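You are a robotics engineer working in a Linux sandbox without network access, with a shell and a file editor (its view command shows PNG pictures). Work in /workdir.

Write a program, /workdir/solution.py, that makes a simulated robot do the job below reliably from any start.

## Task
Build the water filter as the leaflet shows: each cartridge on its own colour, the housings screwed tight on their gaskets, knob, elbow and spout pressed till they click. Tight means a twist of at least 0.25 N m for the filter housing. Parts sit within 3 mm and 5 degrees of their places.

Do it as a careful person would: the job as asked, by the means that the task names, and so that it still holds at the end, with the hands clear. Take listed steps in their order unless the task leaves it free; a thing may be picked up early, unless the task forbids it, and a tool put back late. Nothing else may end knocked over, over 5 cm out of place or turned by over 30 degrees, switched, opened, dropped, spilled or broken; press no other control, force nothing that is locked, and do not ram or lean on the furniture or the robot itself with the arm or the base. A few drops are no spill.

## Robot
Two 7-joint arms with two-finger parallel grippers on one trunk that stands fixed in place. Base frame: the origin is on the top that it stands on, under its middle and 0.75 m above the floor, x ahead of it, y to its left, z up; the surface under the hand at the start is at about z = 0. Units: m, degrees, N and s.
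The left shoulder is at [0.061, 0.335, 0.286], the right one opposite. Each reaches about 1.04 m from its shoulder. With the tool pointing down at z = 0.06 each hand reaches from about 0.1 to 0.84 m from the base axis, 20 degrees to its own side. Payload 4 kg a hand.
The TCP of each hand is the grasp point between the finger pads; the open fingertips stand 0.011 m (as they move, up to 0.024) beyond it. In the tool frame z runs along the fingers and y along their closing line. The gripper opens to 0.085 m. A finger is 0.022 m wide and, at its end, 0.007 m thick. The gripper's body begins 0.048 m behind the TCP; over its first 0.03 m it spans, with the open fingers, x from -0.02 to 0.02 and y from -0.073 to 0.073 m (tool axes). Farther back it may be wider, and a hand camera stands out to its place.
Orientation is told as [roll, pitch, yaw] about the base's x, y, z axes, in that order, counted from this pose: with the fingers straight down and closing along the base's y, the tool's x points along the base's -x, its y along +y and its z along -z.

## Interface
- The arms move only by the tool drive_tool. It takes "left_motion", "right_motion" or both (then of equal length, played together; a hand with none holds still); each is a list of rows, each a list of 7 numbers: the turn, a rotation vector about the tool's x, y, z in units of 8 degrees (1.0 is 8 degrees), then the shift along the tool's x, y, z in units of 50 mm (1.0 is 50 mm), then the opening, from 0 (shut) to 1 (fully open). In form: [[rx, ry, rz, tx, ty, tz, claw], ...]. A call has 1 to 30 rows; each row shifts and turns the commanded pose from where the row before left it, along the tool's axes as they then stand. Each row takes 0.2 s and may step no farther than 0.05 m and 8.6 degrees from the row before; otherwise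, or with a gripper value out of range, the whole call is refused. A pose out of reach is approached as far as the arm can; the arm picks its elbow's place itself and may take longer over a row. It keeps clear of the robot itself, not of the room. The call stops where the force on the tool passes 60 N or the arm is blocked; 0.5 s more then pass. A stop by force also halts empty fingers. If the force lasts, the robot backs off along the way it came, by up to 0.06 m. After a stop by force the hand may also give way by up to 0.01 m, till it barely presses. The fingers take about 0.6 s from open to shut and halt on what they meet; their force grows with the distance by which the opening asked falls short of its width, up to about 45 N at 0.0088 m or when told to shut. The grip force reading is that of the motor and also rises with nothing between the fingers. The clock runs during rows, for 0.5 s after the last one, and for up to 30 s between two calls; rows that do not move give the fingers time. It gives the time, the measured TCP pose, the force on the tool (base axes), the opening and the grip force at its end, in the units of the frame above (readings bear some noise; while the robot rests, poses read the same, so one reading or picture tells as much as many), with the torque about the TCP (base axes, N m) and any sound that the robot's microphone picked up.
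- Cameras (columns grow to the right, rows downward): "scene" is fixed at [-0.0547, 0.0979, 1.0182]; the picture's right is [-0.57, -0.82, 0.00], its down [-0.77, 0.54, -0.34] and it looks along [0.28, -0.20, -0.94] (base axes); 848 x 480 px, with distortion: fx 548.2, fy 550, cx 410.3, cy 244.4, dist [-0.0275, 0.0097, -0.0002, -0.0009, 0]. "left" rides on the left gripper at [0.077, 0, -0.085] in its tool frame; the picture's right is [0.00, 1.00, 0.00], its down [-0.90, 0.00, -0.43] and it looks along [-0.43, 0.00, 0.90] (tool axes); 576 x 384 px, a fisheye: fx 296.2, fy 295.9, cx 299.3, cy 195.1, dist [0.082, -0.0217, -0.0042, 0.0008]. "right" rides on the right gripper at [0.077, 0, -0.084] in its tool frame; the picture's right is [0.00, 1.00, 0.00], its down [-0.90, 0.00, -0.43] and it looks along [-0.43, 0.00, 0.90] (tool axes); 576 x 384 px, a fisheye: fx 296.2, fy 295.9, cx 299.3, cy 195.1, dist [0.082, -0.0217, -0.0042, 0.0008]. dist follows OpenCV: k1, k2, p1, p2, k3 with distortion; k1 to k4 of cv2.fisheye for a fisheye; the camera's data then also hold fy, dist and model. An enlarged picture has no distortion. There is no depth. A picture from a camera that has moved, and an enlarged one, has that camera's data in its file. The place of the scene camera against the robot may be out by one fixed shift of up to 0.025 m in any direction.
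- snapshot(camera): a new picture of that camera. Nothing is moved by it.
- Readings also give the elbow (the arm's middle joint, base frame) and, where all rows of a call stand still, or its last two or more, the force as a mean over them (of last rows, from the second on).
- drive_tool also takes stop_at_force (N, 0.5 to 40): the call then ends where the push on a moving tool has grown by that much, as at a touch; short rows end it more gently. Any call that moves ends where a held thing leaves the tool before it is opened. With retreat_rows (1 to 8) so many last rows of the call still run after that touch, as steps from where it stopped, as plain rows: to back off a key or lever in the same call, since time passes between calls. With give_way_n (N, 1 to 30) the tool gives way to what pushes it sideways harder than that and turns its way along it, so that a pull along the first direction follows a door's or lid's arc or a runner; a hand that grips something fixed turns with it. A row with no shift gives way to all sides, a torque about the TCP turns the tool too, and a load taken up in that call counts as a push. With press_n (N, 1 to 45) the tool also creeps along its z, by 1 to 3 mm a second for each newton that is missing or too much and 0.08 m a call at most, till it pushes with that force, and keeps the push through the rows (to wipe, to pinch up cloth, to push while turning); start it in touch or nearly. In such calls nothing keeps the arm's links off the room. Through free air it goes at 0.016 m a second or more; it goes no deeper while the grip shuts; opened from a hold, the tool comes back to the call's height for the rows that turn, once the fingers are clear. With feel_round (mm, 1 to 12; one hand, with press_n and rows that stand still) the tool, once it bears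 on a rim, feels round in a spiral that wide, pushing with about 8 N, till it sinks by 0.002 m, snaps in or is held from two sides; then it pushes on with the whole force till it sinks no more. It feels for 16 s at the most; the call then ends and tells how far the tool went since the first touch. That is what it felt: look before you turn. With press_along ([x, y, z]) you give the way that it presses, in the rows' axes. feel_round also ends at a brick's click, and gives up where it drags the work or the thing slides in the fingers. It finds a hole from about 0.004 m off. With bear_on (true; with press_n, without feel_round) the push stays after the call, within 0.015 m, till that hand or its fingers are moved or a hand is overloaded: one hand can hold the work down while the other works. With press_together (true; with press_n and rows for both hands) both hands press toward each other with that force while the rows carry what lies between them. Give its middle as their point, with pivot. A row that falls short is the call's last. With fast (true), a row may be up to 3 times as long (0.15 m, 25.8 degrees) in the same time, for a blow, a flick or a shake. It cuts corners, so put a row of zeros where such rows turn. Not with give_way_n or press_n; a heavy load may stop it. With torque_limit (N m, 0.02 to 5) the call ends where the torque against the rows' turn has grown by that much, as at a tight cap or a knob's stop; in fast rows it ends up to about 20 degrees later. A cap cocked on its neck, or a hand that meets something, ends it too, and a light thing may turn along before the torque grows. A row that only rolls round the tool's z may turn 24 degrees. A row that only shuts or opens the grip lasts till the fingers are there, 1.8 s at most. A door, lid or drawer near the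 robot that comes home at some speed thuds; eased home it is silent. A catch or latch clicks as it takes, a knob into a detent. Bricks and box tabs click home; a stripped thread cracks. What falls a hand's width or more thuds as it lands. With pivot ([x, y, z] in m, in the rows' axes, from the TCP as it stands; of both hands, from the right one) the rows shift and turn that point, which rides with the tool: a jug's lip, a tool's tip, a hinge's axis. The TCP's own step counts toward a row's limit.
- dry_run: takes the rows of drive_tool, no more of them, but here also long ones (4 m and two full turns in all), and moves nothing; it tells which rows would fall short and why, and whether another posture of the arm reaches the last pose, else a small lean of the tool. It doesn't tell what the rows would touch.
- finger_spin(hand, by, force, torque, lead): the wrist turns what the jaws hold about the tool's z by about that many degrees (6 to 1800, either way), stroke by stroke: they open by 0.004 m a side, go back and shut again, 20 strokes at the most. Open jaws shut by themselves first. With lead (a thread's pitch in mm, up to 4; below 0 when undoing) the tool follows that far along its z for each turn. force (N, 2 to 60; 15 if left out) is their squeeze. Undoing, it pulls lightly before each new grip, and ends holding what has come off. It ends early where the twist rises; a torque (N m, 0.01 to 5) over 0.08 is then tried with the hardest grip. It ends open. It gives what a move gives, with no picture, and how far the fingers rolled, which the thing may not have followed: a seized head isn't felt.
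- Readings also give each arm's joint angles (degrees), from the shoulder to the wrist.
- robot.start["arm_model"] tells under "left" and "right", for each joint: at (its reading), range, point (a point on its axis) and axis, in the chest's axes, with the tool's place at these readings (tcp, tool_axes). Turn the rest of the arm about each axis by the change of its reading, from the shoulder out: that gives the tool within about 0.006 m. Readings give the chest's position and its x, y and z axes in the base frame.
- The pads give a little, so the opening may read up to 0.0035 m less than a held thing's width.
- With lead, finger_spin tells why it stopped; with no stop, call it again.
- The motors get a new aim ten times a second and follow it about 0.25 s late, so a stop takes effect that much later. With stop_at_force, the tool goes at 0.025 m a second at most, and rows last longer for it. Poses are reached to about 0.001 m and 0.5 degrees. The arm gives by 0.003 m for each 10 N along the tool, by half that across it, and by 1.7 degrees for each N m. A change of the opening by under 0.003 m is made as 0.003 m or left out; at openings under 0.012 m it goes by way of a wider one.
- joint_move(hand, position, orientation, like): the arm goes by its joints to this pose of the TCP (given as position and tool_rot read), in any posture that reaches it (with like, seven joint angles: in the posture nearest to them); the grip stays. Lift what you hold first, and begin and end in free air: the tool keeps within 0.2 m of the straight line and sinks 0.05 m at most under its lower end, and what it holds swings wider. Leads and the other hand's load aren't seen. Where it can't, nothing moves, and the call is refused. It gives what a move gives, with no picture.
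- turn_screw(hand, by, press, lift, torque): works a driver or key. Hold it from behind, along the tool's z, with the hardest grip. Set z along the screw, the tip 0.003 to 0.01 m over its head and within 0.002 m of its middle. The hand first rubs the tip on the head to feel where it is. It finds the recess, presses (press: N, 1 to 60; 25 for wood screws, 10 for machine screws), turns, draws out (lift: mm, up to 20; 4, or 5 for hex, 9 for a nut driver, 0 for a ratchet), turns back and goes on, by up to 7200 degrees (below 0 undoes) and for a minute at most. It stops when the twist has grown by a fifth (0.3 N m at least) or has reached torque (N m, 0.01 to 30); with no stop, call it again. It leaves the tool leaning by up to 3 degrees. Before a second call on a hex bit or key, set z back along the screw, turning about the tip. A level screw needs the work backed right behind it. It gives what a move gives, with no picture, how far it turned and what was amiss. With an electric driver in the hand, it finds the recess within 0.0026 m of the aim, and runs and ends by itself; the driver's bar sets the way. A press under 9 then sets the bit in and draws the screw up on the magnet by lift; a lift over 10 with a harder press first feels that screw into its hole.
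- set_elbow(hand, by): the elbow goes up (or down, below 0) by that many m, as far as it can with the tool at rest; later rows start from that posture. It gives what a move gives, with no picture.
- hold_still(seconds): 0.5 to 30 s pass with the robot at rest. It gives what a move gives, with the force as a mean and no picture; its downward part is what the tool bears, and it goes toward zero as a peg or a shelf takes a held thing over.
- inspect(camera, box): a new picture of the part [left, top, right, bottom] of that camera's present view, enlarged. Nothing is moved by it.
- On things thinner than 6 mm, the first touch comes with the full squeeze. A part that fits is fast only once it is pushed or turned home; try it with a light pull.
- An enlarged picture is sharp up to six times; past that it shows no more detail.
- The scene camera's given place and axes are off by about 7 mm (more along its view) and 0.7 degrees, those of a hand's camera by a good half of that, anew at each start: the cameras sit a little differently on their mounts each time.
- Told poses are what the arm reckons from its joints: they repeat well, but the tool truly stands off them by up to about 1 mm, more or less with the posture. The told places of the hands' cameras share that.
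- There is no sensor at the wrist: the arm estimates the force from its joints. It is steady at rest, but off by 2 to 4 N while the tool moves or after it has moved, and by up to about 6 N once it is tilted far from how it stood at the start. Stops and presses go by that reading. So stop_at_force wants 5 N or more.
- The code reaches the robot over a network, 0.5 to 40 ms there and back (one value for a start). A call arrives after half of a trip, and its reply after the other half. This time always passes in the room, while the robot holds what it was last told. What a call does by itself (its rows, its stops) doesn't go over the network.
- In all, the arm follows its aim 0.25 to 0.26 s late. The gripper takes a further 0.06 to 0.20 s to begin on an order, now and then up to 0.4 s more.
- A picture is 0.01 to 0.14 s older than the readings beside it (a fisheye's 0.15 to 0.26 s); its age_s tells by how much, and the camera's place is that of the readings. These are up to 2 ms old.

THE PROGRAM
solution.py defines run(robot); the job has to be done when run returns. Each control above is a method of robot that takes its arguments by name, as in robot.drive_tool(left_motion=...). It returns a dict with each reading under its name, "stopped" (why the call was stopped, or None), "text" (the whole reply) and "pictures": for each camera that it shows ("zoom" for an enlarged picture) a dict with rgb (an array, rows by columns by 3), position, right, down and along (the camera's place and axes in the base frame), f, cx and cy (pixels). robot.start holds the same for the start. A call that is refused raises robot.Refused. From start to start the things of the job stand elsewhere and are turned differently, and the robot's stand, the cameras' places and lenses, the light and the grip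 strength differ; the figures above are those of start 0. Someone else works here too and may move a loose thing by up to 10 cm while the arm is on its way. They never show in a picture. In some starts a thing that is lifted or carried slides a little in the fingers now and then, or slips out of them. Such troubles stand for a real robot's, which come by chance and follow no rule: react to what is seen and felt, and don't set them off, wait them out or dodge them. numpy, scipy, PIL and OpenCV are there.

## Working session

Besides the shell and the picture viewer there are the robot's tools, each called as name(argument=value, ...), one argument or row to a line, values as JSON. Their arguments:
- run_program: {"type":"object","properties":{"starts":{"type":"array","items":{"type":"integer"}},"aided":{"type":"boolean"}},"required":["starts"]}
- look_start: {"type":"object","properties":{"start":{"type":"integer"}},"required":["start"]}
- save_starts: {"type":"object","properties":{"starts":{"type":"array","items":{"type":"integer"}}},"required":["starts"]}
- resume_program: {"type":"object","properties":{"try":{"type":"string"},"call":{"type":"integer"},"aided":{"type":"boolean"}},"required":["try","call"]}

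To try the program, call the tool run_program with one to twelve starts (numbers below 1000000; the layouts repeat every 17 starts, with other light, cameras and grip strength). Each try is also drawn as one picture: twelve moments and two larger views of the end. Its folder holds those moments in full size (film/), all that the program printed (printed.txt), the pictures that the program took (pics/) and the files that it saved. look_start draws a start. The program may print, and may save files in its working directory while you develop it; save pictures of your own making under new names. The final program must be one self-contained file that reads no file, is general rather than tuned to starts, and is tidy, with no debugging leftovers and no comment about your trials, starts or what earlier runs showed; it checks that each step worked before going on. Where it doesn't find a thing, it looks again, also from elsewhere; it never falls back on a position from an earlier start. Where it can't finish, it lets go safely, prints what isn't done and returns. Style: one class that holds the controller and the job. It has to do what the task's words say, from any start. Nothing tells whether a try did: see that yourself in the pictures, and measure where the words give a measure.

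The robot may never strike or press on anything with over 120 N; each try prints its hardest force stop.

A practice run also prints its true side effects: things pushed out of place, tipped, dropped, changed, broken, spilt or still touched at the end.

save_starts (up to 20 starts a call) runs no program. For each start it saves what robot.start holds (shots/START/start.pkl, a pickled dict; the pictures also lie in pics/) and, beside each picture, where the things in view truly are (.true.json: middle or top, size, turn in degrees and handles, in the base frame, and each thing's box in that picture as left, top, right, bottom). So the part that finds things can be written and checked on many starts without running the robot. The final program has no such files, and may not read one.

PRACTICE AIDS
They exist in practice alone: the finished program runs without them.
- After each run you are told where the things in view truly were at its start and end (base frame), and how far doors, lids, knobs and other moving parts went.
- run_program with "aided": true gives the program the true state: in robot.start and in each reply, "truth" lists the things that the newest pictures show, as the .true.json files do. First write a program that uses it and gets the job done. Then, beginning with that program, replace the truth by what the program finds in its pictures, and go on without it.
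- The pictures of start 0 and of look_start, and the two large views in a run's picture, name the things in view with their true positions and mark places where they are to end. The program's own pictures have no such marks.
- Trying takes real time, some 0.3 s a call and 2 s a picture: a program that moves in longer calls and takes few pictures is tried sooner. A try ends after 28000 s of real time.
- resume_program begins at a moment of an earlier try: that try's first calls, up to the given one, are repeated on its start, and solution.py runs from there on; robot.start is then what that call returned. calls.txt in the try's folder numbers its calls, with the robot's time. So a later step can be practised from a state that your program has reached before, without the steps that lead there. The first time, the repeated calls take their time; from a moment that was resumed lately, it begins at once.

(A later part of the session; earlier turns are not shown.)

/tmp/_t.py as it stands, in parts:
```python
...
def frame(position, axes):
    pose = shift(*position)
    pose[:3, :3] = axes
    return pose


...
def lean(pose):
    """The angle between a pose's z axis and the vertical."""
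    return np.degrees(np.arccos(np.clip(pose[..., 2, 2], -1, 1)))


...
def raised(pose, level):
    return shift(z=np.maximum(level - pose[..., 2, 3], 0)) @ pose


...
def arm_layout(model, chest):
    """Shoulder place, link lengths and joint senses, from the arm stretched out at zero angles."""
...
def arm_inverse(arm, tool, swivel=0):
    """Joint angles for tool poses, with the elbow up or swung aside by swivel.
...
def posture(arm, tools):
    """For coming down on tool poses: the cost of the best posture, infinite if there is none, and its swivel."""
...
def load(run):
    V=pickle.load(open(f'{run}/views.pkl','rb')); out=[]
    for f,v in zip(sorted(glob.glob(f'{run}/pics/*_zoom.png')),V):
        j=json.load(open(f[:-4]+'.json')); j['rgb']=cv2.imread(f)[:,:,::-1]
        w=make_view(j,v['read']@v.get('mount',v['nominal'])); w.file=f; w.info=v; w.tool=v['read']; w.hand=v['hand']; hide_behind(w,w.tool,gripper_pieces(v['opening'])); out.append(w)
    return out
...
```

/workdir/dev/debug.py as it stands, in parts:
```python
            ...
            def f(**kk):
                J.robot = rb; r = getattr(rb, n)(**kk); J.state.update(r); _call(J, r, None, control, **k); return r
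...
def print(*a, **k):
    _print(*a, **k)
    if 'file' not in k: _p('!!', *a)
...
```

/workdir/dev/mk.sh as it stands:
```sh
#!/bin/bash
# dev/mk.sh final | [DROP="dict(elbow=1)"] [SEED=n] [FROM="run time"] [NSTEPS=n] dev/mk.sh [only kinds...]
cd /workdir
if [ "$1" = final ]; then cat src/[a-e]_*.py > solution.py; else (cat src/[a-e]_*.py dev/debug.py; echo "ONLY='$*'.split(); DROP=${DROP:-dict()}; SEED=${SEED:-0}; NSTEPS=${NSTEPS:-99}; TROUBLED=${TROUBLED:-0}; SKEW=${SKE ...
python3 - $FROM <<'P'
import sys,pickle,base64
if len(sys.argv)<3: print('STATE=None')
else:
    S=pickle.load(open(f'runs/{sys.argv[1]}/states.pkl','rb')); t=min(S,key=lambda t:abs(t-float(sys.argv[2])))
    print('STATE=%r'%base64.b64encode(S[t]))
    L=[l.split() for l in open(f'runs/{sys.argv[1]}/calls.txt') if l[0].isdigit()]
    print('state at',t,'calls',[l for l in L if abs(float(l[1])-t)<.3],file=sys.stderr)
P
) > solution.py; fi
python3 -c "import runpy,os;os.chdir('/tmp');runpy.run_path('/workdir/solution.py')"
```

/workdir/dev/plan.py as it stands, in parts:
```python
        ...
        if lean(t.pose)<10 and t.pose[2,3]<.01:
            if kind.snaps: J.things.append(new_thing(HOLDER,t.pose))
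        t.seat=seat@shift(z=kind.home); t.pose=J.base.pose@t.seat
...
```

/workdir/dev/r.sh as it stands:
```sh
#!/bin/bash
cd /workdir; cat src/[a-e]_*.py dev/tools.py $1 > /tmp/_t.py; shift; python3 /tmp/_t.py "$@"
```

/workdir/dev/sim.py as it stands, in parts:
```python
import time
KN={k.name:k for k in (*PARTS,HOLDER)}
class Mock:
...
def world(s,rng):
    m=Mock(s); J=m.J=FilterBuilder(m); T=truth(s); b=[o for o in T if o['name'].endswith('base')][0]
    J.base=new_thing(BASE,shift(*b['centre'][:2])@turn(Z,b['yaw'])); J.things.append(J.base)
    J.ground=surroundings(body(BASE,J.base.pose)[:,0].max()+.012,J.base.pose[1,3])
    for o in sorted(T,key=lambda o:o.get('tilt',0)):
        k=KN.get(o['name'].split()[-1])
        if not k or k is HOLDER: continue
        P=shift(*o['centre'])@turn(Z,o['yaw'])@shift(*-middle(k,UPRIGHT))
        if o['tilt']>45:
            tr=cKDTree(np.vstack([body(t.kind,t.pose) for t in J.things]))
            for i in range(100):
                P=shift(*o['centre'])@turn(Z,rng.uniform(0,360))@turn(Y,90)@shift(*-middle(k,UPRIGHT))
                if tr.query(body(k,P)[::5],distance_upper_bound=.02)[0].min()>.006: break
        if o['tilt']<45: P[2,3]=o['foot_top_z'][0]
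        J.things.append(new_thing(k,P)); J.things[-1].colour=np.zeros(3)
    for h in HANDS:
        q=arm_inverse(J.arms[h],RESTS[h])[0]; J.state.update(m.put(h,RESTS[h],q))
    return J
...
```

```bash
cd /workdir && sed -i 's/KN={k.name:k for k in (\*PARTS,HOLDER)}/KN={k.name:k for k in PARTS}/; s/if not k or k is HOLDER: continue/if not k: continue/' dev/sim.py && sed -i 's/new_thing(HOLDER,t.pose)/new_thing(HOLDERS[kind.name],t.pose)/' dev/plan.py && grep -n HOLDER dev/rt.py; cat > /tmp/h.py <<'E'
st=pickle.load(open('shots/2/start.pkl','rb'))
chest=frame(st["chest position"], np.array(st["chest axes"]).T); arm=arm_layout(st['arm_model']['right'],chest); print(arm.limits.T, arm.links)
F={f['n']:f for f in pickle.load(open('runs/032_start70/fits.pkl','rb'))}
for n in (110,112,115):
    T=F[n]['tool']; print(n,T[:3,3],'tilt',180-lean(T),posture(arm,T[None]))
    for sw in (0,30,-30):
        for lv in (0,.14,.28):
            j,r=arm_inverse(arm,raised(T,lv),sw); print('  ',sw,lv,j.round(),r.round())
E
dev/r.sh /tmp/h.py; for r in runs/02[36]* runs/032*; do awk -v r=$r '/INSTALL/{k=$3} / \. [dj] /{ if (match($0,/q \[-?[0-9]+/)) {q=substr($0,RSTART+3,RLENGTH-3)+0; if ((q>55||q<-55) && $3=="d") {n[k]++; if (q*q>m[k]*m[k]) m[k]=q}}} END{for(k in n) printf "%s %s n=%d max=%d\n", r,k,n[k],m[k]}' $r/log.txt; done
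```

```text
[[-175. -126. -175.    2. -175. -117. -175.]
 [ 175.  126.  175.  145.  175.  117.  175.]] [0.4207 0.3143 0.3095]
110 [ 0.3141 -0.3076  0.1803] tilt 9.004957443421944 (array([2.9001]), array([30]))
   0 0 [  8.  -2.  -0. 137.   4.  37. 161.] 2.0
   0 0.14 [  8.  -2.  -0. 137.   4.  37. 161.] 2.0
   0 0.28 [  8. -12.  -0. 123.   3.  60. 162.] 1.0
   30 0 [103. -22.  74. 137.  37.  48. 118.] 8.0
   30 0.14 [103. -22.  74. 137.  37.  48. 118.] 8.0
   30 0.28 [ 79. -23.  48. 123.  24.  67. 131.] 22.0
   -30 0 [ -87.  -22.  -74.  137.  -32.   45. -154.] 8.0
   -30 0.14 [ -87.  -22.  -74.  137.  -32.   45. -154.] 8.0
   -30 0.28 [ -63.  -23.  -48.  123.  -20.   65. -165.] -2.0
112 [ 0.3133 -0.3077  0.1543] tilt 9.60206357942809 (array([3.3692]), array([30]))
   0 0 [  8.   1.  -0. 140.   5.  29. 159.] 4.0
   0 0.14 [  8.   1.  -0. 140.   5.  29. 159.] 4.0
   0 0.28 [  8. -12.  -0. 123.   3.  60. 162.] 1.0
   30 0 [111. -23.  83. 140.  44.  42. 112.] 5.0
   30 0.14 [111. -23.  83. 140.  44.  42. 112.] 5.0
   30 0.28 [ 78. -23.  47. 123.  25.  67. 131.] 22.0
   -30 0 [ -95.  -23.  -83.  140.  -39.   39. -148.] 5.0
   -30 0.14 [ -95.  -23.  -83.  140.  -39.   39. -148.] 5.0
   -30 0.28 [ -62.  -23.  -47.  123.  -20.   64. -165.] -2.0
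115 [ 0.3067 -0.3064  0.2263] tilt 9.901999855133312 (array([2.2727]), array([30]))
   0 0 [  9.  -9.  -0. 132.   4.  48. 160.] 3.0
   0 0.14 [  9.  -9.  -0. 132.   4.  48. 160.] 3.0
   0 0.28 [  9. -13.  -0. 124.   3.  60. 161.] 2.0
   30 0 [ 86. -22.  55. 132.  30.  57. 124.] 13.0
   30 0.14 [ 86. -22.  55. 132.  30.  57. 124.] 13.0
   30 0.28 [ 77. -23.  44. 124.  24.  67. 129.] 21.0
   -30 0 [ -68.  -22.  -55.  132.  -24.   53. -162.] 1.0
   -30 0.14 [ -68.  -22.  -55.  132.  -24.   53. -162.] 1.0
   -30 0.28 [ -59.  -23.  -44.  124.  -19.   64. -166.] -3.0
runs/023_start35 housing n=2 max=66
runs/023_start36 housing n=5 max=81
runs/023_start38 housing n=4 max=-67
runs/023_start42  n=1 max=87
runs/023_start46 elbow n=20 max=-130
runs/026_start52 housing n=2 max=57
runs/026_start55 housing n=5 max=-65
runs/026_start59  n=2 max=-66
runs/026_start63 housing n=1 max=56
runs/032_start70 spout n=8 max=163
runs/032_start74 spout n=16 max=-78
runs/032_start74 housing n=1 max=-110
runs/032_start78 spout n=15 max=-80
runs/032_start78 housing n=1 max=-72
runs/032_start81 spout n=20 max=-78
runs/032_start81 housing n=1 max=59
runs/032_start84 housing n=1 max=-62
```

```bash
cd /workdir && for s in 74 78 81; do echo == $s; sed -n '/INSTALL spout/,$p' runs/032_start$s/log.txt | grep -v "settled" | cut -c1-135 | sed -n '2p;/ insert/,/examine/p' | grep -v "follow base"; done
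```

```text
== 74
1274.5   plan spout right cost 3.7 tilt 0 w 0.009 [ 0.3055 -0.5852  0.0722] lean 3 
1299.8   insert
1301.6       . d r 3 [305.3, -563.2, 200.2] F [0.0, -0.3, -2.8] T -0.17 w 0.0088 q [2, 130] 
1305.7       . j r 0 [399.0, -290.9, 200.1] F [0.1, -0.9, -0.2] T -0.18 w 0.0088 q [-74, 140] 
1306.4       . d r 1 [397.4, -290.6, 176.8] F [0.3, -1.2, -2.2] T -0.15 w 0.0088 q [-71, 137] 
1307.5    load #120 0.39 True d (0.5 -0.2 -0.1|-0.1 0.3 -0.4)
1309.5       . d r 1 [398.8, -291.5, 177.0] F [2.1, -0.7, -3.3] T -0.09 w 0.0088 q [-71, 137] 
1310.3       . d r 1 [398.4, -290.7, 176.7] F [0.3, -1.0, -2.4] T -0.09 w 0.0088 q [-71, 136] 
1311.8       . d r 5 [398.2, -290.3, 153.3] F [0.3, -2.7, -1.8] T 0.05 w 0.0088 q [-67, 133] 8 
1312.8    load #122 0.35 True d (0.1 0.4 0.1|-0.2 0.1 -0.1)
1314.7       . d r 1 [399.0, -291.3, 153.4] F [0.2, -2.7, -1.9] T 0.03 w 0.0088 q [-67, 133] 
1315.5       . d r 1 [398.1, -290.4, 153.0] F [0.9, -1.7, -2.2] T -0.04 w 0.0088 q [-67, 133] 
1316.2       . d r 1 [398.0, -291.9, 152.7] F [0.8, -1.2, 0.3] T -0.04 w 0.0088 q [-67, 133] 
1322.1       . d r 27 [397.3, -291.2, 128.3] F [0.3, 0.2, 4.4] T -0.06 w 0.0088 q [-63, 129] 7 
1323.1       . d r 2 [397.7, -291.0, 128.2] F [-0.3, -1.3, 10.1] T -0.05 w 0.0088 q [-63, 129] 
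1324.0       . d r 2 [398.0, -291.1, 127.9] F [-1.2, -1.3, 15.4] T -0.05 w 0.0088 q [-63, 129] 
1325.0       . d r 2 [398.2, -290.8, 127.9] F [-1.6, -1.7, 17.8] T -0.05 w 0.0088 q [-63, 129] 
1325.9       . d r 2 [398.8, -291.2, 126.8] F [0.3, -3.5, 20.7] T -0.05 w 0.0088 q [-62, 129]  heard: snap
1326.6       . d r 1 [398.8, -291.2, 126.8] F [2.7, -2.2, 6.9] T -0.07 w 0.0088 q [-62, 129] 
1326.6    press clicked
1328.6       . d r 3 [398.8, -291.3, 126.7] F [0.3, -1.3, -0.1] T -0.06 w 0.0236 q [-63, 129] 
1330.3       . d r 6 [394.4, -291.2, 159.7] F [-0.5, -2.1, -1.2] T -0.05 w 0.0236 q [-68, 134] 
1332.2       . d r 6 [394.6, -291.4, 224.1] F [0.8, -0.8, -0.3] T -0.07 w 0.0236 q [-78, 142] 
1333.2    examine #125 0.33 (-0.5 1.3 35.8|0.9 0.1 -0.2) lean 0.9 True
== 78
1083.7   plan spout right cost 3.1 tilt 3 w 0.009 [ 0.355  -0.5357  0.0724] lean 2 
1108.7   insert
1110.3       . d r 3 [355.2, -511.0, 200.2] F [-0.2, 0.5, -2.2] T 0.01 w 0.009 q [1, 115] 
1114.4       . j r 0 [410.0, -273.8, 199.5] F [-0.6, -1.2, -1.1] T 0.02 w 0.009 q [-74, 130] 
1115.3       . d r 1 [409.8, -274.8, 178.2] F [0.6, 0.5, -1.2] T 0.09 w 0.009 q [-70, 127] 
1116.3    load #106 0.30 True d (0.3 -0.0 -0.1|-0.3 0.2 -0.2)
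1118.5       . d r 1 [410.3, -274.0, 177.0] F [0.5, 0.9, -1.8] T 0.07 w 0.009 q [-70, 127] 
1120.0       . d r 5 [411.0, -274.2, 153.0] F [0.8, 0.1, -0.2] T -0.13 w 0.009 q [-66, 123] 8 
1121.0    load #108 0.28 True d (0.4 0.1 -0.2|-0.1 0.4 -0.1)
1123.2       . d r 1 [410.1, -273.2, 153.1] F [0.7, -0.3, -0.5] T -0.02 w 0.009 q [-66, 122] 
1123.9       . d r 1 [410.3, -273.4, 153.5] F [1.5, -0.3, -0.7] T -0.07 w 0.009 q [-66, 122] 
1130.2       . d r 28 [410.3, -273.9, 128.7] F [-0.2, 0.7, 1.0] T -0.12 w 0.009 q [-62, 119] 7 row 28 (right hand): touch
1131.1       . d r 2 [410.0, -274.2, 128.6] F [-0.7, 1.1, 5.8] T -0.09 w 0.009 q [-62, 119] 
1132.0       . d r 2 [410.0, -274.1, 128.5] F [-0.6, 1.1, 8.3] T -0.1 w 0.009 q [-62, 119] 
1133.0       . d r 2 [410.3, -273.8, 128.4] F [-2.0, 0.3, 13.2] T -0.04 w 0.009 q [-62, 119] 
1133.9       . d r 2 [410.3, -274.1, 127.7] F [-2.1, 0.2, 16.3] T -0.04 w 0.009 q [-62, 119]  heard: snap
1134.7       . d r 1 [410.2, -274.2, 127.7] F [1.1, 1.3, 3.2] T 0.0 w 0.009 q [-62, 119] 
1134.7    press clicked
1136.2       . d r 3 [410.3, -274.2, 125.6] F [0.2, 1.2, 0.1] T 0.0 w 0.0237 q [-61, 118] 
1137.8       . d r 5 [406.2, -273.5, 161.4] F [-0.1, 1.2, -1.8] T -0.2 w 0.0237 q [-68, 124] 
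1139.5       . d r 6 [406.2, -273.5, 226.0] F [1.5, 0.8, -1.4] T -0.14 w 0.0237 q [-78, 133] 
1140.5    examine #111 0.46 (-0.5 -0.4 30.8|-0.3 0.0 -2.3) lean 0.3 True
== 81
1089.9   plan spout right cost 3.2 tilt 12 w 0.009 [ 0.3558 -0.5359  0.0724] lean 2 
1111.7   insert
1113.4       . d r 3 [354.8, -509.8, 199.9] F [1.1, 0.2, -0.4] T -0.03 w 0.0087 q [2, 98] 
1117.4       . j r 0 [459.9, -242.7, 199.6] F [-0.3, 2.1, -0.4] T -0.07 w 0.0087 q [-71, 130] 
1118.2       . d r 1 [460.1, -242.8, 178.6] F [0.9, 0.7, -0.2] T 0.02 w 0.0087 q [-67, 126] 
1119.3    load #109 0.44 True d (0.5 0.6 -0.2|-0.4 0.4 0.4)
1121.2       . d r 1 [460.2, -242.7, 177.3] F [0.0, 0.0, 0.1] T 0.03 w 0.0087 q [-67, 127] 
1121.9       . d r 1 [460.1, -242.8, 179.0] F [-0.4, 1.4, 0.1] T -0.08 w 0.0087 q [-67, 126] 
1122.7       . d r 1 [460.3, -242.6, 177.4] F [-1.2, 1.1, -0.3] T -0.02 w 0.0087 q [-66, 126] 
1124.2       . d r 5 [460.5, -242.6, 154.6] F [-1.0, 1.6, 0.0] T -0.01 w 0.0087 q [-62, 122] 8 
1125.2    load #111 0.33 True d (0.1 -0.0 -0.1|0.0 0.2 0.0)
1127.2       . d r 1 [460.3, -241.7, 154.2] F [-0.4, 1.7, 0.0] T 0.0 w 0.0087 q [-62, 122] 
1128.0       . d r 1 [459.5, -243.3, 154.3] F [0.5, 1.1, 0.7] T 0.03 w 0.0087 q [-62, 122] 
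1128.7       . d r 1 [460.3, -242.2, 153.9] F [-0.4, 1.0, -1.1] T 0.08 w 0.0087 q [-62, 122] 
1134.5       . d r 27 [459.1, -242.2, 129.9] F [-0.8, 0.9, 1.9] T 0.1 w 0.0087 q [-57, 116] 7 row 26 (right hand): touch
1135.4       . d r 2 [459.3, -242.1, 129.7] F [-1.3, 0.4, 6.6] T 0.1 w 0.0087 q [-57, 116] 
1136.3       . d r 2 [459.4, -241.9, 129.7] F [-1.9, 0.2, 9.2] T 0.1 w 0.0087 q [-57, 116] 
1137.3       . d r 2 [459.5, -241.7, 129.6] F [-3.0, -0.4, 14.2] T 0.09 w 0.0087 q [-57, 116] 
1138.2       . d r 2 [459.7, -241.5, 129.5] F [-3.9, -0.5, 19.5] T 0.07 w 0.0087 q [-57, 116] 
1139.1       . d r 2 [460.4, -242.7, 128.5] F [-4.3, -1.2, 22.6] T 0.12 w 0.0087 q [-57, 117]  heard: snap
1139.8       . d r 1 [460.4, -242.7, 128.5] F [-0.4, -0.5, 7.6] T 0.17 w 0.0087 q [-57, 117] 
1140.7       . d r 1 [460.4, -242.8, 128.5] F [0.8, 1.8, -0.8] T 0.1 w 0.0087 q [-57, 117] 
1140.7    press clicked
1142.0       . d r 3 [460.2, -242.4, 128.7] F [-0.5, 1.7, 1.5] T 0.07 w 0.0235 q [-57, 117] 
1143.6       . d r 5 [450.1, -243.1, 163.2] F [0.3, 2.3, -0.4] T -0.02 w 0.0235 q [-64, 123] 
1145.3       . d r 6 [449.5, -242.8, 227.9] F [-0.3, 0.3, -0.3] T -0.03 w 0.0235 q [-76, 134] 
1146.3    examine #114 0.34 (0.2 -0.6 31.7|-0.3 -0.1 -1.2) lean 0.3 True
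```

```bash
cd /workdir && dev/mk.sh && tail -2 solution.py && awk 'length>120{print FILENAME": "FNR": "length}' src/*.py
```

```text
ONLY=''.split(); DROP=dict(); SEED=0; NSTEPS=99; TROUBLED=0; SKEW=0
STATE=None
```

run_program(
  starts=[68,69,71,72,73,75,76,77,79,80,83],
)

```text
start 68: the program ran to its end; ended at 1222 s after 593 calls; force stops 0; side effects: none; picture: runs/033_start68/film.png
truly, at the start (base frame, m): water filter base middle [0.334, -0.084, 0.028], turned 14.0 degrees; housing gasket middle [0.342, 0.175, 0.014], turned 1.0 degrees; sediment cartridge middle [0.24, 0.257, 0.047], turned 1.0 degrees; housing gasket middle [0.34, 0.259, 0.014], turned 1.0 degrees; carbon cartridge middle [0.238, 0.341, 0.047], turned 1.0 degrees; housing gasket middle [0.338, 0.343, 0.014], turned 1.0 degrees; mineral cartridge middle [0.242, 0.173, 0.047], turned 1.0 degrees; filter housing middle [0.253, -0.269, 0.054], turned 180.0 degrees; filter housing middle [0.253, -0.355, 0.054], turned 180.0 degrees; filter housing middle [0.289, -0.439, 0.032], turned -166.0 degrees; swivel spout middle [0.355, -0.436, 0.073], turned -180.0 degrees; inlet elbow middle [0.355, -0.339, 0.023], turned 180.0 degrees; tap knob middle [0.355, -0.265, 0.015], turned 180.0 degrees; filter housing tray middle [0.305, -0.355, 0.011], turned 180.0 degrees; water filter leaflet middle [0.608, -0.053, 0.133], turned -87.0 degrees; filter cartridge tray middle [0.298, 0.258, 0.006], turned 1.0 degrees
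truly, at the end (base frame, m): water filter base middle [0.333, -0.084, 0.028], turned 14.0 degrees; housing gasket middle [0.254, -0.133, 0.031], turned -49.0 degrees; sediment cartridge middle [0.255, -0.132, 0.073], turned 74.0 degrees; housing gasket middle [0.339, -0.111, 0.031], turned -94.0 degrees; carbon cartridge middle [0.341, -0.111, 0.073], turned 5.0 degrees; housing gasket middle [0.425, -0.089, 0.031], turned -128.0 degrees; mineral cartridge middle [0.426, -0.088, 0.073], turned -29.0 degrees; filter housing middle [0.34, -0.111, 0.083], turned -136.0 degrees; filter housing middle [0.255, -0.133, 0.083], turned -159.0 degrees; filter housing middle [0.425, -0.089, 0.083], turned 61.0 degrees; swivel spout middle [0.422, 0.007, 0.1], turned 17.0 degrees; inlet elbow middle [0.214, -0.062, 0.049], turned 14.0 degrees; tap knob middle [0.365, -0.032, 0.053], turned -173.0 degrees
truly, parts that move: spray bottle trigger turns from 0 (shut) to 20 (open) degrees: -0 at the start, -0 to -0 on the way, -0 at the end
housing: the left hand falls short

start 69: the program ran to its end; ended at 1243 s after 579 calls; force stops 1, the hardest at 74 N; side effects: none; picture: runs/033_start69/film.png
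truly, at the start (base frame, m): water filter base middle [0.296, -0.208, 0.028], turned -160.0 degrees; housing gasket middle [0.287, 0.037, 0.014], turned -1.0 degrees; sediment cartridge middle [0.188, 0.122, 0.047], turned -1.0 degrees; housing gasket middle [0.288, 0.121, 0.014], turned -1.0 degrees; carbon cartridge middle [0.19, 0.206, 0.047], turned -1.0 degrees; housing gasket middle [0.29, 0.205, 0.014], turned -1.0 degrees; mineral cartridge middle [0.187, 0.038, 0.047], turned -1.0 degrees; filter housing middle [0.203, -0.419, 0.054], turned 180.0 degrees; filter housing middle [0.091, -0.476, 0.028], turned 105.0 degrees; filter housing middle [0.225, -0.504, 0.032], turned -120.0 degrees; swivel spout middle [0.305, -0.586, 0.073], turned -180.0 degrees; inlet elbow middle [0.305, -0.489, 0.023], turned 180.0 degrees; tap knob middle [0.305, -0.415, 0.015], turned 180.0 degrees; water filter leaflet middle [0.576, -0.212, 0.133], turned -88.0 degrees; filter housing tray middle [0.255, -0.505, 0.011], turned 180.0 degrees; filter cartridge tray middle [0.246, 0.121, 0.006], turned -1.0 degrees
truly, at the end (base frame, m): water filter base middle [0.294, -0.205, 0.028], turned -159.0 degrees; housing gasket middle [0.367, -0.147, 0.031], turned -35.0 degrees; sediment cartridge middle [0.367, -0.147, 0.073], turned -69.0 degrees; housing gasket middle [0.283, -0.179, 0.031], turned -60.0 degrees; carbon cartridge middle [0.284, -0.179, 0.073], turned 7.0 degrees; housing gasket middle [0.202, -0.208, 0.031], turned 174.0 degrees; mineral cartridge middle [0.202, -0.21, 0.073], turned -44.0 degrees; filter housing middle [0.284, -0.178, 0.083], turned -148.0 degrees; filter housing middle [0.202, -0.209, 0.083], turned 7.0 degrees; filter housing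 middle [0.367, -0.148, 0.083], turned 83.0 degrees; swivel spout middle [0.214, -0.304, 0.1], turned -160.0 degrees; inlet elbow middle [0.415, -0.213, 0.049], turned -159.0 degrees; tap knob middle [0.268, -0.259, 0.053], turned -175.0 degrees
truly, parts that move: spray bottle trigger turns from 0 (shut) to 20 (open) degrees: -0 at the start, -0 to -0 on the way, -0 at the end

start 71: the program ran to its end; ended at 683 s after 394 calls; force stops 0; side effects: none; picture: runs/033_start71/film.png
truly, at the start (base frame, m): water filter base middle [0.369, -0.139, 0.028], turned -36.0 degrees; housing gasket middle [0.347, 0.071, 0.014], turned 0.0 degrees; sediment cartridge middle [0.247, 0.155, 0.047], turned 0.0 degrees; housing gasket middle [0.347, 0.155, 0.014], turned 0.0 degrees; carbon cartridge middle [0.247, 0.239, 0.047], turned 0.0 degrees; housing gasket middle [0.347, 0.239, 0.014], turned 0.0 degrees; mineral cartridge middle [0.247, 0.071, 0.047], turned 0.0 degrees; filter housing middle [0.253, -0.369, 0.054], turned 180.0 degrees; filter housing middle [0.161, -0.473, 0.028], turned 92.0 degrees; filter housing middle [0.253, -0.541, 0.054], turned 180.0 degrees; swivel spout middle [0.355, -0.536, 0.073], turned -180.0 degrees; inlet elbow middle [0.355, -0.439, 0.023], turned 180.0 degrees; tap knob middle [0.355, -0.365, 0.015], turned 180.0 degrees; water filter leaflet middle [0.632, -0.132, 0.133], turned -90.0 degrees; filter housing tray middle [0.305, -0.455, 0.011], turned 180.0 degrees; spray bottle trigger middle [0.5, -0.799, 0.097], turned to -0.0 degrees (shut 0.0, open 20.0)
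truly, at the end (base frame, m): water filter base middle [0.369, -0.139, 0.028], turned -36.0 degrees; housing gasket middle [0.35, 0.071, 0.014], turned 0.0 degrees; sediment cartridge middle [0.25, 0.154, 0.047], turned 0.0 degrees; housing gasket middle [0.282, -0.11, 0.036], turned -13.0 degrees; carbon cartridge middle [0.251, 0.238, 0.047], turned 0.0 degrees; housing gasket middle [0.35, 0.239, 0.014], turned 0.0 degrees; mineral cartridge middle [0.25, 0.07, 0.047], turned 0.0 degrees; filter housing middle [0.253, -0.369, 0.054], turned 180.0 degrees; filter housing middle [0.161, -0.473, 0.028], turned 92.0 degrees; filter housing middle [0.253, -0.541, 0.054], turned 180.0 degrees; swivel spout middle [0.355, -0.536, 0.073], turned -180.0 degrees; inlet elbow middle [0.31, -0.033, 0.049], turned -37.0 degrees; tap knob middle [0.429, -0.132, 0.053], turned -136.0 degrees
truly, parts that move: spray bottle trigger turns from 0 (shut) to 20 (open) degrees: -0 at the start, -0 to -0 on the way, -0 at the end
gasket: the gasket doesn't sit right
gasket: the gasket doesn't sit right
gasket: the gasket doesn't sit right
gasket: the left hand met something
gasket: the right hand met something
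gasket: the left hand met something
gasket: the left hand met something
gasket: the left hand met something
gasket: the right hand met something
gasket: the left hand met something
gasket: the right hand met something
gasket: the left hand met something
gasket: the right hand met something
gasket: the left hand met something
gasket: the left hand met something
gasket: the right hand met something
Stopped, as the gasket couldn't be fitted. Not done: gasket, gasket, gasket, cartridge, cartridge, cartridge, housing, housing, housing, spout

start 72: the program ran to its end; ended at 1294 s after 625 calls; force stops 0; side effects: none; picture: runs/033_start72/film.png
truly, at the start (base frame, m): water filter base middle [0.338, -0.201, 0.028], turned 49.0 degrees; housing gasket middle [0.347, 0.021, 0.014], turned 0.0 degrees; sediment cartridge middle [0.247, 0.105, 0.047], turned 0.0 degrees; housing gasket middle [0.347, 0.105, 0.014], turned 0.0 degrees; carbon cartridge middle [0.247, 0.189, 0.047], turned 0.0 degrees; housing gasket middle [0.347, 0.189, 0.014], turned 0.0 degrees; mineral cartridge middle [0.247, 0.021, 0.047], turned 0.0 degrees; filter housing middle [0.253, -0.419, 0.054], turned 180.0 degrees; filter housing middle [0.16, -0.517, 0.028], turned -106.0 degrees; filter housing middle [0.286, -0.6, 0.032], turned -70.0 degrees; swivel spout middle [0.355, -0.586, 0.073], turned -180.0 degrees; inlet elbow middle [0.355, -0.489, 0.023], turned 180.0 degrees; tap knob middle [0.355, -0.415, 0.015], turned 180.0 degrees; spray bottle trigger middle [0.5, -0.849, 0.097], turned to -0.0 degrees (shut 0.0, open 20.0); filter housing tray middle [0.305, -0.505, 0.011], turned 180.0 degrees; filter cartridge tray middle [0.305, 0.105, 0.006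], turned 0.0 degrees
truly, at the end (base frame, m): water filter base middle [0.338, -0.201, 0.028], turned 49.0 degrees; housing gasket middle [0.301, -0.286, 0.031], turned -126.0 degrees; sediment cartridge middle [0.302, -0.287, 0.073], turned -67.0 degrees; housing gasket middle [0.359, -0.219, 0.031], turned -47.0 degrees; carbon cartridge middle [0.36, -0.22, 0.073], turned -62.0 degrees; housing gasket middle [0.416, -0.154, 0.032], turned -65.0 degrees; mineral cartridge middle [0.417, -0.153, 0.073], turned -72.0 degrees; filter housing middle [0.359, -0.22, 0.083], turned -148.0 degrees; filter housing middle [0.302, -0.287, 0.083], turned -70.0 degrees; filter housing middle [0.417, -0.153, 0.083], turned 121.0 degrees; swivel spout middle [0.36, -0.076, 0.1], turned 49.0 degrees; inlet elbow middle [0.228, -0.252, 0.049], turned 50.0 degrees; tap knob middle [0.335, -0.141, 0.053], turned -104.0 degrees
truly, parts that move: spray bottle trigger turns from 0 (shut) to 20 (open) degrees: -0 at the start, -0 to -0 on the way, -0 at the end
housing: it slipped out of the fingers
housing: the housing doesn't sit right

start 73: the program ran to its end; ended at 1222 s after 583 calls; force stops 0; side effects: none; picture: runs/033_start73/film.png
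truly, at the start (base frame, m): water filter base middle [0.357, -0.124, 0.028], turned 24.0 degrees; housing gasket middle [0.347, 0.071, 0.014], turned 0.0 degrees; sediment cartridge middle [0.247, 0.155, 0.047], turned 0.0 degrees; housing gasket middle [0.347, 0.155, 0.014], turned 0.0 degrees; carbon cartridge middle [0.247, 0.239, 0.047], turned 0.0 degrees; housing gasket middle [0.347, 0.239, 0.014], turned 0.0 degrees; mineral cartridge middle [0.247, 0.071, 0.047], turned 0.0 degrees; filter housing middle [0.253, -0.365, 0.054], turned -176.0 degrees; filter housing middle [0.259, -0.451, 0.054], turned -176.0 degrees; filter housing middle [0.174, -0.589, 0.028], turned 129.0 degrees; swivel spout middle [0.366, -0.525, 0.073], turned -176.0 degrees; inlet elbow middle [0.36, -0.428, 0.023], turned -176.0 degrees; tap knob middle [0.354, -0.354, 0.015], turned -176.0 degrees; water filter leaflet middle [0.636, -0.131, 0.133], turned -90.0 degrees; filter cartridge tray middle [0.305, 0.155, 0.006], turned 0.0 degrees; filter housing tray middle [0.311, -0.448, 0.011], turned -176.0 degrees
truly, at the end (base frame, m): water filter base middle [0.355, -0.121, 0.028], turned 25.0 degrees; housing gasket middle [0.287, -0.185, 0.031], turned -48.0 degrees; sediment cartridge middle [0.288, -0.185, 0.073], turned -78.0 degrees; housing gasket middle [0.367, -0.147, 0.031], turned -52.0 degrees; carbon cartridge middle [0.368, -0.147, 0.073], turned -29.0 degrees; housing gasket middle [0.446, -0.109, 0.031], turned -103.0 degrees; mineral cartridge middle [0.446, -0.109, 0.073], turned -69.0 degrees; filter housing middle [0.288, -0.184, 0.083], turned -160.0 degrees; filter housing middle [0.367, -0.147, 0.083], turned -57.0 degrees; filter housing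 middle [0.447, -0.109, 0.083], turned 98.0 degrees; swivel spout middle [0.427, -0.015, 0.1], turned 23.0 degrees; inlet elbow middle [0.234, -0.123, 0.049], turned 25.0 degrees; tap knob middle [0.377, -0.064, 0.053], turned 145.0 degrees
truly, parts that move: spray bottle trigger turns from 0 (shut) to 20 (open) degrees: -0 at the start, -0 to -0 on the way, -0 at the end

start 75: the program ran to its end; ended at 1186 s after 560 calls; force stops 0; side effects: none; picture: runs/033_start75/film.png
truly, at the start (base frame, m): water filter base middle [0.384, -0.154, 0.028], turned -91.0 degrees; housing gasket middle [0.335, 0.071, 0.014], turned -1.0 degrees; sediment cartridge middle [0.236, 0.157, 0.047], turned -1.0 degrees; housing gasket middle [0.336, 0.155, 0.014], turned -1.0 degrees; carbon cartridge middle [0.238, 0.241, 0.047], turned -1.0 degrees; housing gasket middle [0.338, 0.239, 0.014], turned -1.0 degrees; mineral cartridge middle [0.235, 0.073, 0.047], turned -1.0 degrees; filter housing middle [0.256, -0.365, 0.054], turned 179.0 degrees; filter housing middle [0.254, -0.451, 0.054], turned 179.0 degrees; filter housing middle [0.286, -0.522, 0.032], turned -76.0 degrees; swivel spout middle [0.355, -0.533, 0.073], turned 179.0 degrees; inlet elbow middle [0.357, -0.435, 0.023], turned 179.0 degrees; tap knob middle [0.358, -0.362, 0.015], turned 179.0 degrees; water filter leaflet middle [0.609, -0.178, 0.133], turned -90.0 degrees; filter housing tray middle [0.306, -0.451, 0.011], turned 179.0 degrees; spray bottle trigger middle [0.5, -0.799, 0.097], turned to -0.0 degrees (shut 0.0, open 20.0)
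truly, at the end (base frame, m): water filter base middle [0.376, -0.153, 0.028], turned -90.0 degrees; housing gasket middle [0.349, -0.066, 0.031], turned -42.0 degrees; sediment cartridge middle [0.348, -0.065, 0.073], turned -50.0 degrees; housing gasket middle [0.348, -0.154, 0.031], turned -14.0 degrees; carbon cartridge middle [0.349, -0.153, 0.073], turned -25.0 degrees; housing gasket middle [0.347, -0.241, 0.031], turned -124.0 degrees; mineral cartridge middle [0.349, -0.241, 0.073], turned -21.0 degrees; filter housing middle [0.349, -0.065, 0.083], turned -155.0 degrees; filter housing middle [0.348, -0.153, 0.083], turned -64.0 degrees; filter housing middle [0.348, -0.241, 0.083], turned -75.0 degrees; swivel spout middle [0.441, -0.264, 0.1], turned -91.0 degrees; inlet elbow middle [0.427, -0.043, 0.049], turned -91.0 degrees; tap knob middle [0.418, -0.197, 0.053], turned -151.0 degrees
truly, parts that move: spray bottle trigger turns from 0 (shut) to 20 (open) degrees: -0 at the start, -0 to -0 on the way, -0 at the end

start 76: the program ran to its end; ended at 1286 s after 695 calls; force stops 0; side effects: none; picture: runs/033_start76/film.png
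truly, at the start (base frame, m): water filter base middle [0.309, -0.192, 0.028], turned -93.0 degrees; housing gasket middle [0.294, 0.02, 0.014], turned 3.0 degrees; sediment cartridge middle [0.19, 0.099, 0.047], turned 3.0 degrees; housing gasket middle [0.29, 0.104, 0.014], turned 3.0 degrees; carbon cartridge middle [0.185, 0.183, 0.047], turned 3.0 degrees; housing gasket middle [0.285, 0.188, 0.014], turned 3.0 degrees; mineral cartridge middle [0.194, 0.015, 0.047], turned 3.0 degrees; filter housing middle [0.203, -0.414, 0.054], turned -179.0 degrees; filter housing middle [0.014, -0.427, 0.028], turned -25.0 degrees; filter housing middle [0.089, -0.644, 0.028], turned 95.0 degrees; swivel spout middle [0.307, -0.581, 0.073], turned -179.0 degrees; inlet elbow middle [0.306, -0.483, 0.023], turned -179.0 degrees; tap knob middle [0.305, -0.409, 0.015], turned -179.0 degrees; water filter leaflet middle [0.519, -0.128, 0.133], turned -91.0 degrees; filter housing tray middle [0.256, -0.5, 0.011], turned -179.0 degrees
truly, at the end (base frame, m): water filter base middle [0.307, -0.192, 0.028], turned -92.0 degrees; housing gasket middle [0.282, -0.103, 0.031], turned -13.0 degrees; sediment cartridge middle [0.283, -0.103, 0.073], turned -39.0 degrees; housing gasket middle [0.278, -0.192, 0.032], turned -28.0 degrees; carbon cartridge middle [0.28, -0.191, 0.073], turned 21.0 degrees; housing gasket middle [0.276, -0.278, 0.032], turned 177.0 degrees; mineral cartridge middle [0.277, -0.28, 0.073], turned 17.0 degrees; filter housing middle [0.279, -0.191, 0.083], turned -81.0 degrees; filter housing middle [0.004, -0.422, 0.028], turned -19.0 degrees; filter housing middle [0.282, -0.103, 0.083], turned 116.0 degrees; swivel spout middle [0.307, -0.58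, 0.073], turned -180.0 degrees; inlet elbow middle [0.362, -0.084, 0.049], turned -92.0 degrees; tap knob middle [0.348, -0.237, 0.053], turned 169.0 degrees
truly, parts that move: spray bottle trigger turns from 0 (shut) to 20 (open) degrees: -0 at the start, -0 to -0 on the way, -0 at the end
housing: the housing can't be put down there
housing: the housing can't be put down there
housing: the housing can't be put down there
housing: the housing can't be put down there
housing: the housing can't be put down there
housing: the housing can't be put down there
housing: the housing can't be put down there
housing: the housing can't be put down there
housing: the housing can't be put down there
housing: the housing can't be put down there
housing: the housing can't be put down there
housing: the housing can't be put down there
housing: the housing can't be put down there
housing: the housing can't be put down there
housing: the housing can't be put down there
housing: the housing can't be put down there
Stopped, as the housing couldn't be fitted. Not done: housing, spout

start 77: the program ran to its end; ended at 1316 s after 626 calls; force stops 0; side effects: none; picture: runs/033_start77/film.png
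truly, at the start (base frame, m): water filter base middle [0.302, -0.112, 0.028], turned 148.0 degrees; housing gasket middle [0.297, 0.121, 0.014], turned 0.0 degrees; sediment cartridge middle [0.197, 0.205, 0.047], turned 0.0 degrees; housing gasket middle [0.297, 0.205, 0.014], turned 0.0 degrees; carbon cartridge middle [0.197, 0.289, 0.047], turned 0.0 degrees; housing gasket middle [0.297, 0.289, 0.014], turned 0.0 degrees; mineral cartridge middle [0.197, 0.121, 0.047], turned 0.0 degrees; filter housing middle [0.203, -0.319, 0.054], turned 180.0 degrees; filter housing middle [0.186, -0.408, 0.032], turned -97.0 degrees; filter housing middle [0.203, -0.491, 0.054], turned 180.0 degrees; swivel spout middle [0.305, -0.486, 0.073], turned -180.0 degrees; inlet elbow middle [0.305, -0.389, 0.023], turned 180.0 degrees; tap knob middle [0.305, -0.315, 0.015], turned 180.0 degrees; spray bottle trigger middle [0.45, -0.749, 0.097], turned to -0.0 degrees (shut 0.0, open 20.0); water filter leaflet middle [0.583, -0.084, 0.133], turned -91.0 degrees; spray bottle middle [0.45, -0.785, 0.007], turned -90.0 degrees
truly, at the end (base frame, m): water filter base middle [0.301, -0.112, 0.028], turned 148.0 degrees; housing gasket middle [0.391, -0.136, 0.031], turned -45.0 degrees; sediment cartridge middle [0.391, -0.135, 0.073], turned -53.0 degrees; housing gasket middle [0.316, -0.088, 0.031], turned -8.0 degrees; carbon cartridge middle [0.316, -0.088, 0.073], turned -127.0 degrees; housing gasket middle [0.243, -0.041, 0.031], turned 45.0 degrees; mineral cartridge middle [0.242, -0.041, 0.073], turned -44.0 degrees; filter housing middle [0.391, -0.135, 0.083], turned 145.0 degrees; filter housing middle [0.242, -0.041, 0.083], turned 31.0 degrees; filter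 housing middle [0.316, -0.088, 0.083], turned -139.0 degrees; swivel spout middle [0.173, -0.107, 0.1], turned 146.0 degrees; inlet elbow middle [0.367, -0.213, 0.049], turned 146.0 degrees; tap knob middle [0.242, -0.124, 0.053], turned 146.0 degrees
truly, parts that move: spray bottle trigger turns from 0 (shut) to 20 (open) degrees: -0 at the start, -0 to -0 on the way, -0 at the end
The elbow is fast, but seems to point 5 degrees aside.
cartridge: it slipped out of the fingers
housing: the housing isn't where it was

start 79: the program ran to its end; ended at 1291 s after 601 calls; force stops 0; side effects: none; picture: runs/033_start79/film.png
truly, at the start (base frame, m): water filter base middle [0.298, -0.188, 0.028], turned 25.0 degrees; housing gasket middle [0.296, 0.035, 0.014], turned 5.0 degrees; sediment cartridge middle [0.188, 0.11, 0.047], turned 5.0 degrees; housing gasket middle [0.288, 0.119, 0.014], turned 5.0 degrees; carbon cartridge middle [0.18, 0.193, 0.047], turned 5.0 degrees; housing gasket middle [0.28, 0.203, 0.014], turned 5.0 degrees; mineral cartridge middle [0.196, 0.026, 0.047], turned 5.0 degrees; filter housing middle [0.203, -0.419, 0.054], turned 180.0 degrees; filter housing middle [0.101, -0.543, 0.028], turned -36.0 degrees; filter housing middle [0.217, -0.54, 0.032], turned -54.0 degrees; swivel spout middle [0.305, -0.586, 0.073], turned -180.0 degrees; inlet elbow middle [0.305, -0.489, 0.023], turned 180.0 degrees; tap knob middle [0.305, -0.415, 0.015], turned 180.0 degrees; water filter leaflet middle [0.577, -0.237, 0.133], turned -88.0 degrees; filter housing tray middle [0.255, -0.505, 0.011], turned 180.0 degrees; spray bottle trigger middle [0.45, -0.849, 0.097], turned to -0.0 degrees (shut 0.0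, open 20.0)
truly, at the end (base frame, m): water filter base middle [0.297, -0.187, 0.028], turned 24.0 degrees; housing gasket middle [0.228, -0.247, 0.031], turned -129.0 degrees; sediment cartridge middle [0.228, -0.248, 0.073], turned 45.0 degrees; housing gasket middle [0.308, -0.213, 0.032], turned -47.0 degrees; carbon cartridge middle [0.308, -0.212, 0.073], turned -36.0 degrees; housing gasket middle [0.389, -0.176, 0.031], turned -4.0 degrees; mineral cartridge middle [0.389, -0.176, 0.073], turned -70.0 degrees; filter housing middle [0.308, -0.212, 0.083], turned -110.0 degrees; filter housing middle [0.389, -0.176, 0.083], turned 56.0 degrees; filter housing middle [0.228, -0.248, 0.083], turned -146.0 degrees; swivel spout middle [0.372, -0.082, 0.1], turned 22.0 degrees; inlet elbow middle [0.176, -0.185, 0.049], turned 24.0 degrees; tap knob middle [0.32, -0.13, 0.053], turned -176.0 degrees
truly, parts that move: spray bottle trigger turns from 0 (shut) to 20 (open) degrees: -0 at the start, -0 to -0 on the way, -0 at the end
housing: the housing isn't where it was

start 80: the program ran to its end; ended at 1286 s after 586 calls; force stops 0; side effects: none; picture: runs/033_start80/film.png
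truly, at the start (base frame, m): water filter base middle [0.357, -0.203, 0.028], turned 10.0 degrees; housing gasket middle [0.34, 0.093, 0.014], turned 1.0 degrees; sediment cartridge middle [0.238, 0.174, 0.047], turned 1.0 degrees; housing gasket middle [0.338, 0.177, 0.014], turned 1.0 degrees; carbon cartridge middle [0.236, 0.258, 0.047], turned 1.0 degrees; housing gasket middle [0.336, 0.261, 0.014], turned 1.0 degrees; mineral cartridge middle [0.24, 0.091, 0.047], turned 1.0 degrees; filter housing middle [0.253, -0.369, 0.054], turned 180.0 degrees; filter housing middle [0.15, -0.476, 0.028], turned 62.0 degrees; filter housing middle [0.314, -0.502, 0.032], turned 16.0 degrees; swivel spout middle [0.355, -0.536, 0.073], turned -180.0 degrees; inlet elbow middle [0.355, -0.439, 0.023], turned 180.0 degrees; tap knob middle [0.355, -0.365, 0.015], turned 180.0 degrees; filter housing tray middle [0.305, -0.455, 0.011], turned 180.0 degrees; spray bottle trigger middle [0.5, -0.798, 0.097], turned to -0.0 degrees (shut 0.0, open 20.0); water filter leaflet middle [0.633, -0.178, 0.133], turned -89.0 degrees
truly, at the end (base frame, m): water filter base middle [0.355, -0.2, 0.028], turned 9.0 degrees; housing gasket middle [0.271, -0.243, 0.031], turned -98.0 degrees; sediment cartridge middle [0.273, -0.241, 0.073], turned -118.0 degrees; housing gasket middle [0.358, -0.229, 0.031], turned -64.0 degrees; carbon cartridge middle [0.358, -0.228, 0.073], turned -79.0 degrees; housing gasket middle [0.446, -0.216, 0.031], turned 4.0 degrees; mineral cartridge middle [0.445, -0.215, 0.073], turned -59.0 degrees; filter housing middle [0.359, -0.228, 0.083], turned 175.0 degrees; filter housing middle [0.446, -0.214, 0.083], turned -97.0 degrees; filter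 housing middle [0.272, -0.242, 0.083], turned -97.0 degrees; swivel spout middle [0.454, -0.119, 0.1], turned 8.0 degrees; inlet elbow middle [0.238, -0.168, 0.049], turned 9.0 degrees; tap knob middle [0.392, -0.152, 0.053], turned -120.0 degrees
truly, parts that move: spray bottle trigger turns from 0 (shut) to 20 (open) degrees: -0 at the start, -0 to -0 on the way, -0 at the end

start 83: the program ran to its end; ended at 1351 s after 615 calls; force stops 0; side effects: none; picture: runs/033_start83/film.png
truly, at the start (base frame, m): water filter base middle [0.268, -0.196, 0.028], turned 115.0 degrees; housing gasket middle [0.238, 0.046, 0.014], turned -1.0 degrees; sediment cartridge middle [0.138, 0.131, 0.047], turned -1.0 degrees; housing gasket middle [0.238, 0.13, 0.014], turned -1.0 degrees; carbon cartridge middle [0.139, 0.215, 0.047], turned -1.0 degrees; housing gasket middle [0.239, 0.214, 0.014], turned -1.0 degrees; mineral cartridge middle [0.138, 0.047, 0.047], turned -1.0 degrees; filter housing middle [0.153, -0.419, 0.054], turned 180.0 degrees; filter housing middle [0.14, -0.52, 0.032], turned -92.0 degrees; filter housing middle [0.111, -0.681, 0.028], turned -82.0 degrees; swivel spout middle [0.255, -0.586, 0.073], turned -180.0 degrees; inlet elbow middle [0.255, -0.489, 0.023], turned 180.0 degrees; tap knob middle [0.255, -0.415, 0.015], turned 180.0 degrees; water filter leaflet middle [0.532, -0.139, 0.133], turned -88.0 degrees; spray bottle trigger middle [0.4, -0.849, 0.097], turned to -0.0 degrees (shut 0.0, open 20.0); filter housing tray middle [0.205, -0.505, 0.011], turned 180.0 degrees
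truly, at the end (base frame, m): water filter base middle [0.265, -0.196, 0.028], turned 116.0 degrees; housing gasket middle [0.33, -0.262, 0.031], turned -98.0 degrees; housing gasket middle [0.252, -0.105, 0.031], turned -8.0 degrees; carbon cartridge middle [0.29, -0.184, 0.073], turned 110.0 degrees; housing gasket middle [0.291, -0.184, 0.031], turned 44.0 degrees; filter housing middle [0.29, -0.184, 0.083], turned -53.0 degrees; filter housing middle [0.251, -0.105, 0.083], turned 5.0 degrees; swivel spout middle [0.158, -0.126, 0.1], turned 116.0 degrees; inlet elbow middle [0.269, -0.317, 0.049], turned 116.0 degrees; tap knob middle [0.208, -0.175, 0.053], turned -96.0 degrees; filter housing tray middle [0.205, -0.506, 0.011], turned 180.0 degrees
truly, parts that move: spray bottle trigger turns from 0 (shut) to 20 (open) degrees: -0 at the start, -0 to -0 on the way, -0 at the end; blind slat turns from -5 (shut) to 75 (open) degrees: -5 at the start, -5 to -5 on the way, -5 at the end; blind slat turns from -5 (shut) to 75 (open) degrees: -5 at the start, -5 to -5 on the way, -5 at the end; blind slat turns from -5 (shut) to 75 (open) degrees: -5 at the start, -5 to -5 on the way, -5 at the end
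housing: the housing doesn't sit right
housing: the housing isn't where it was
```

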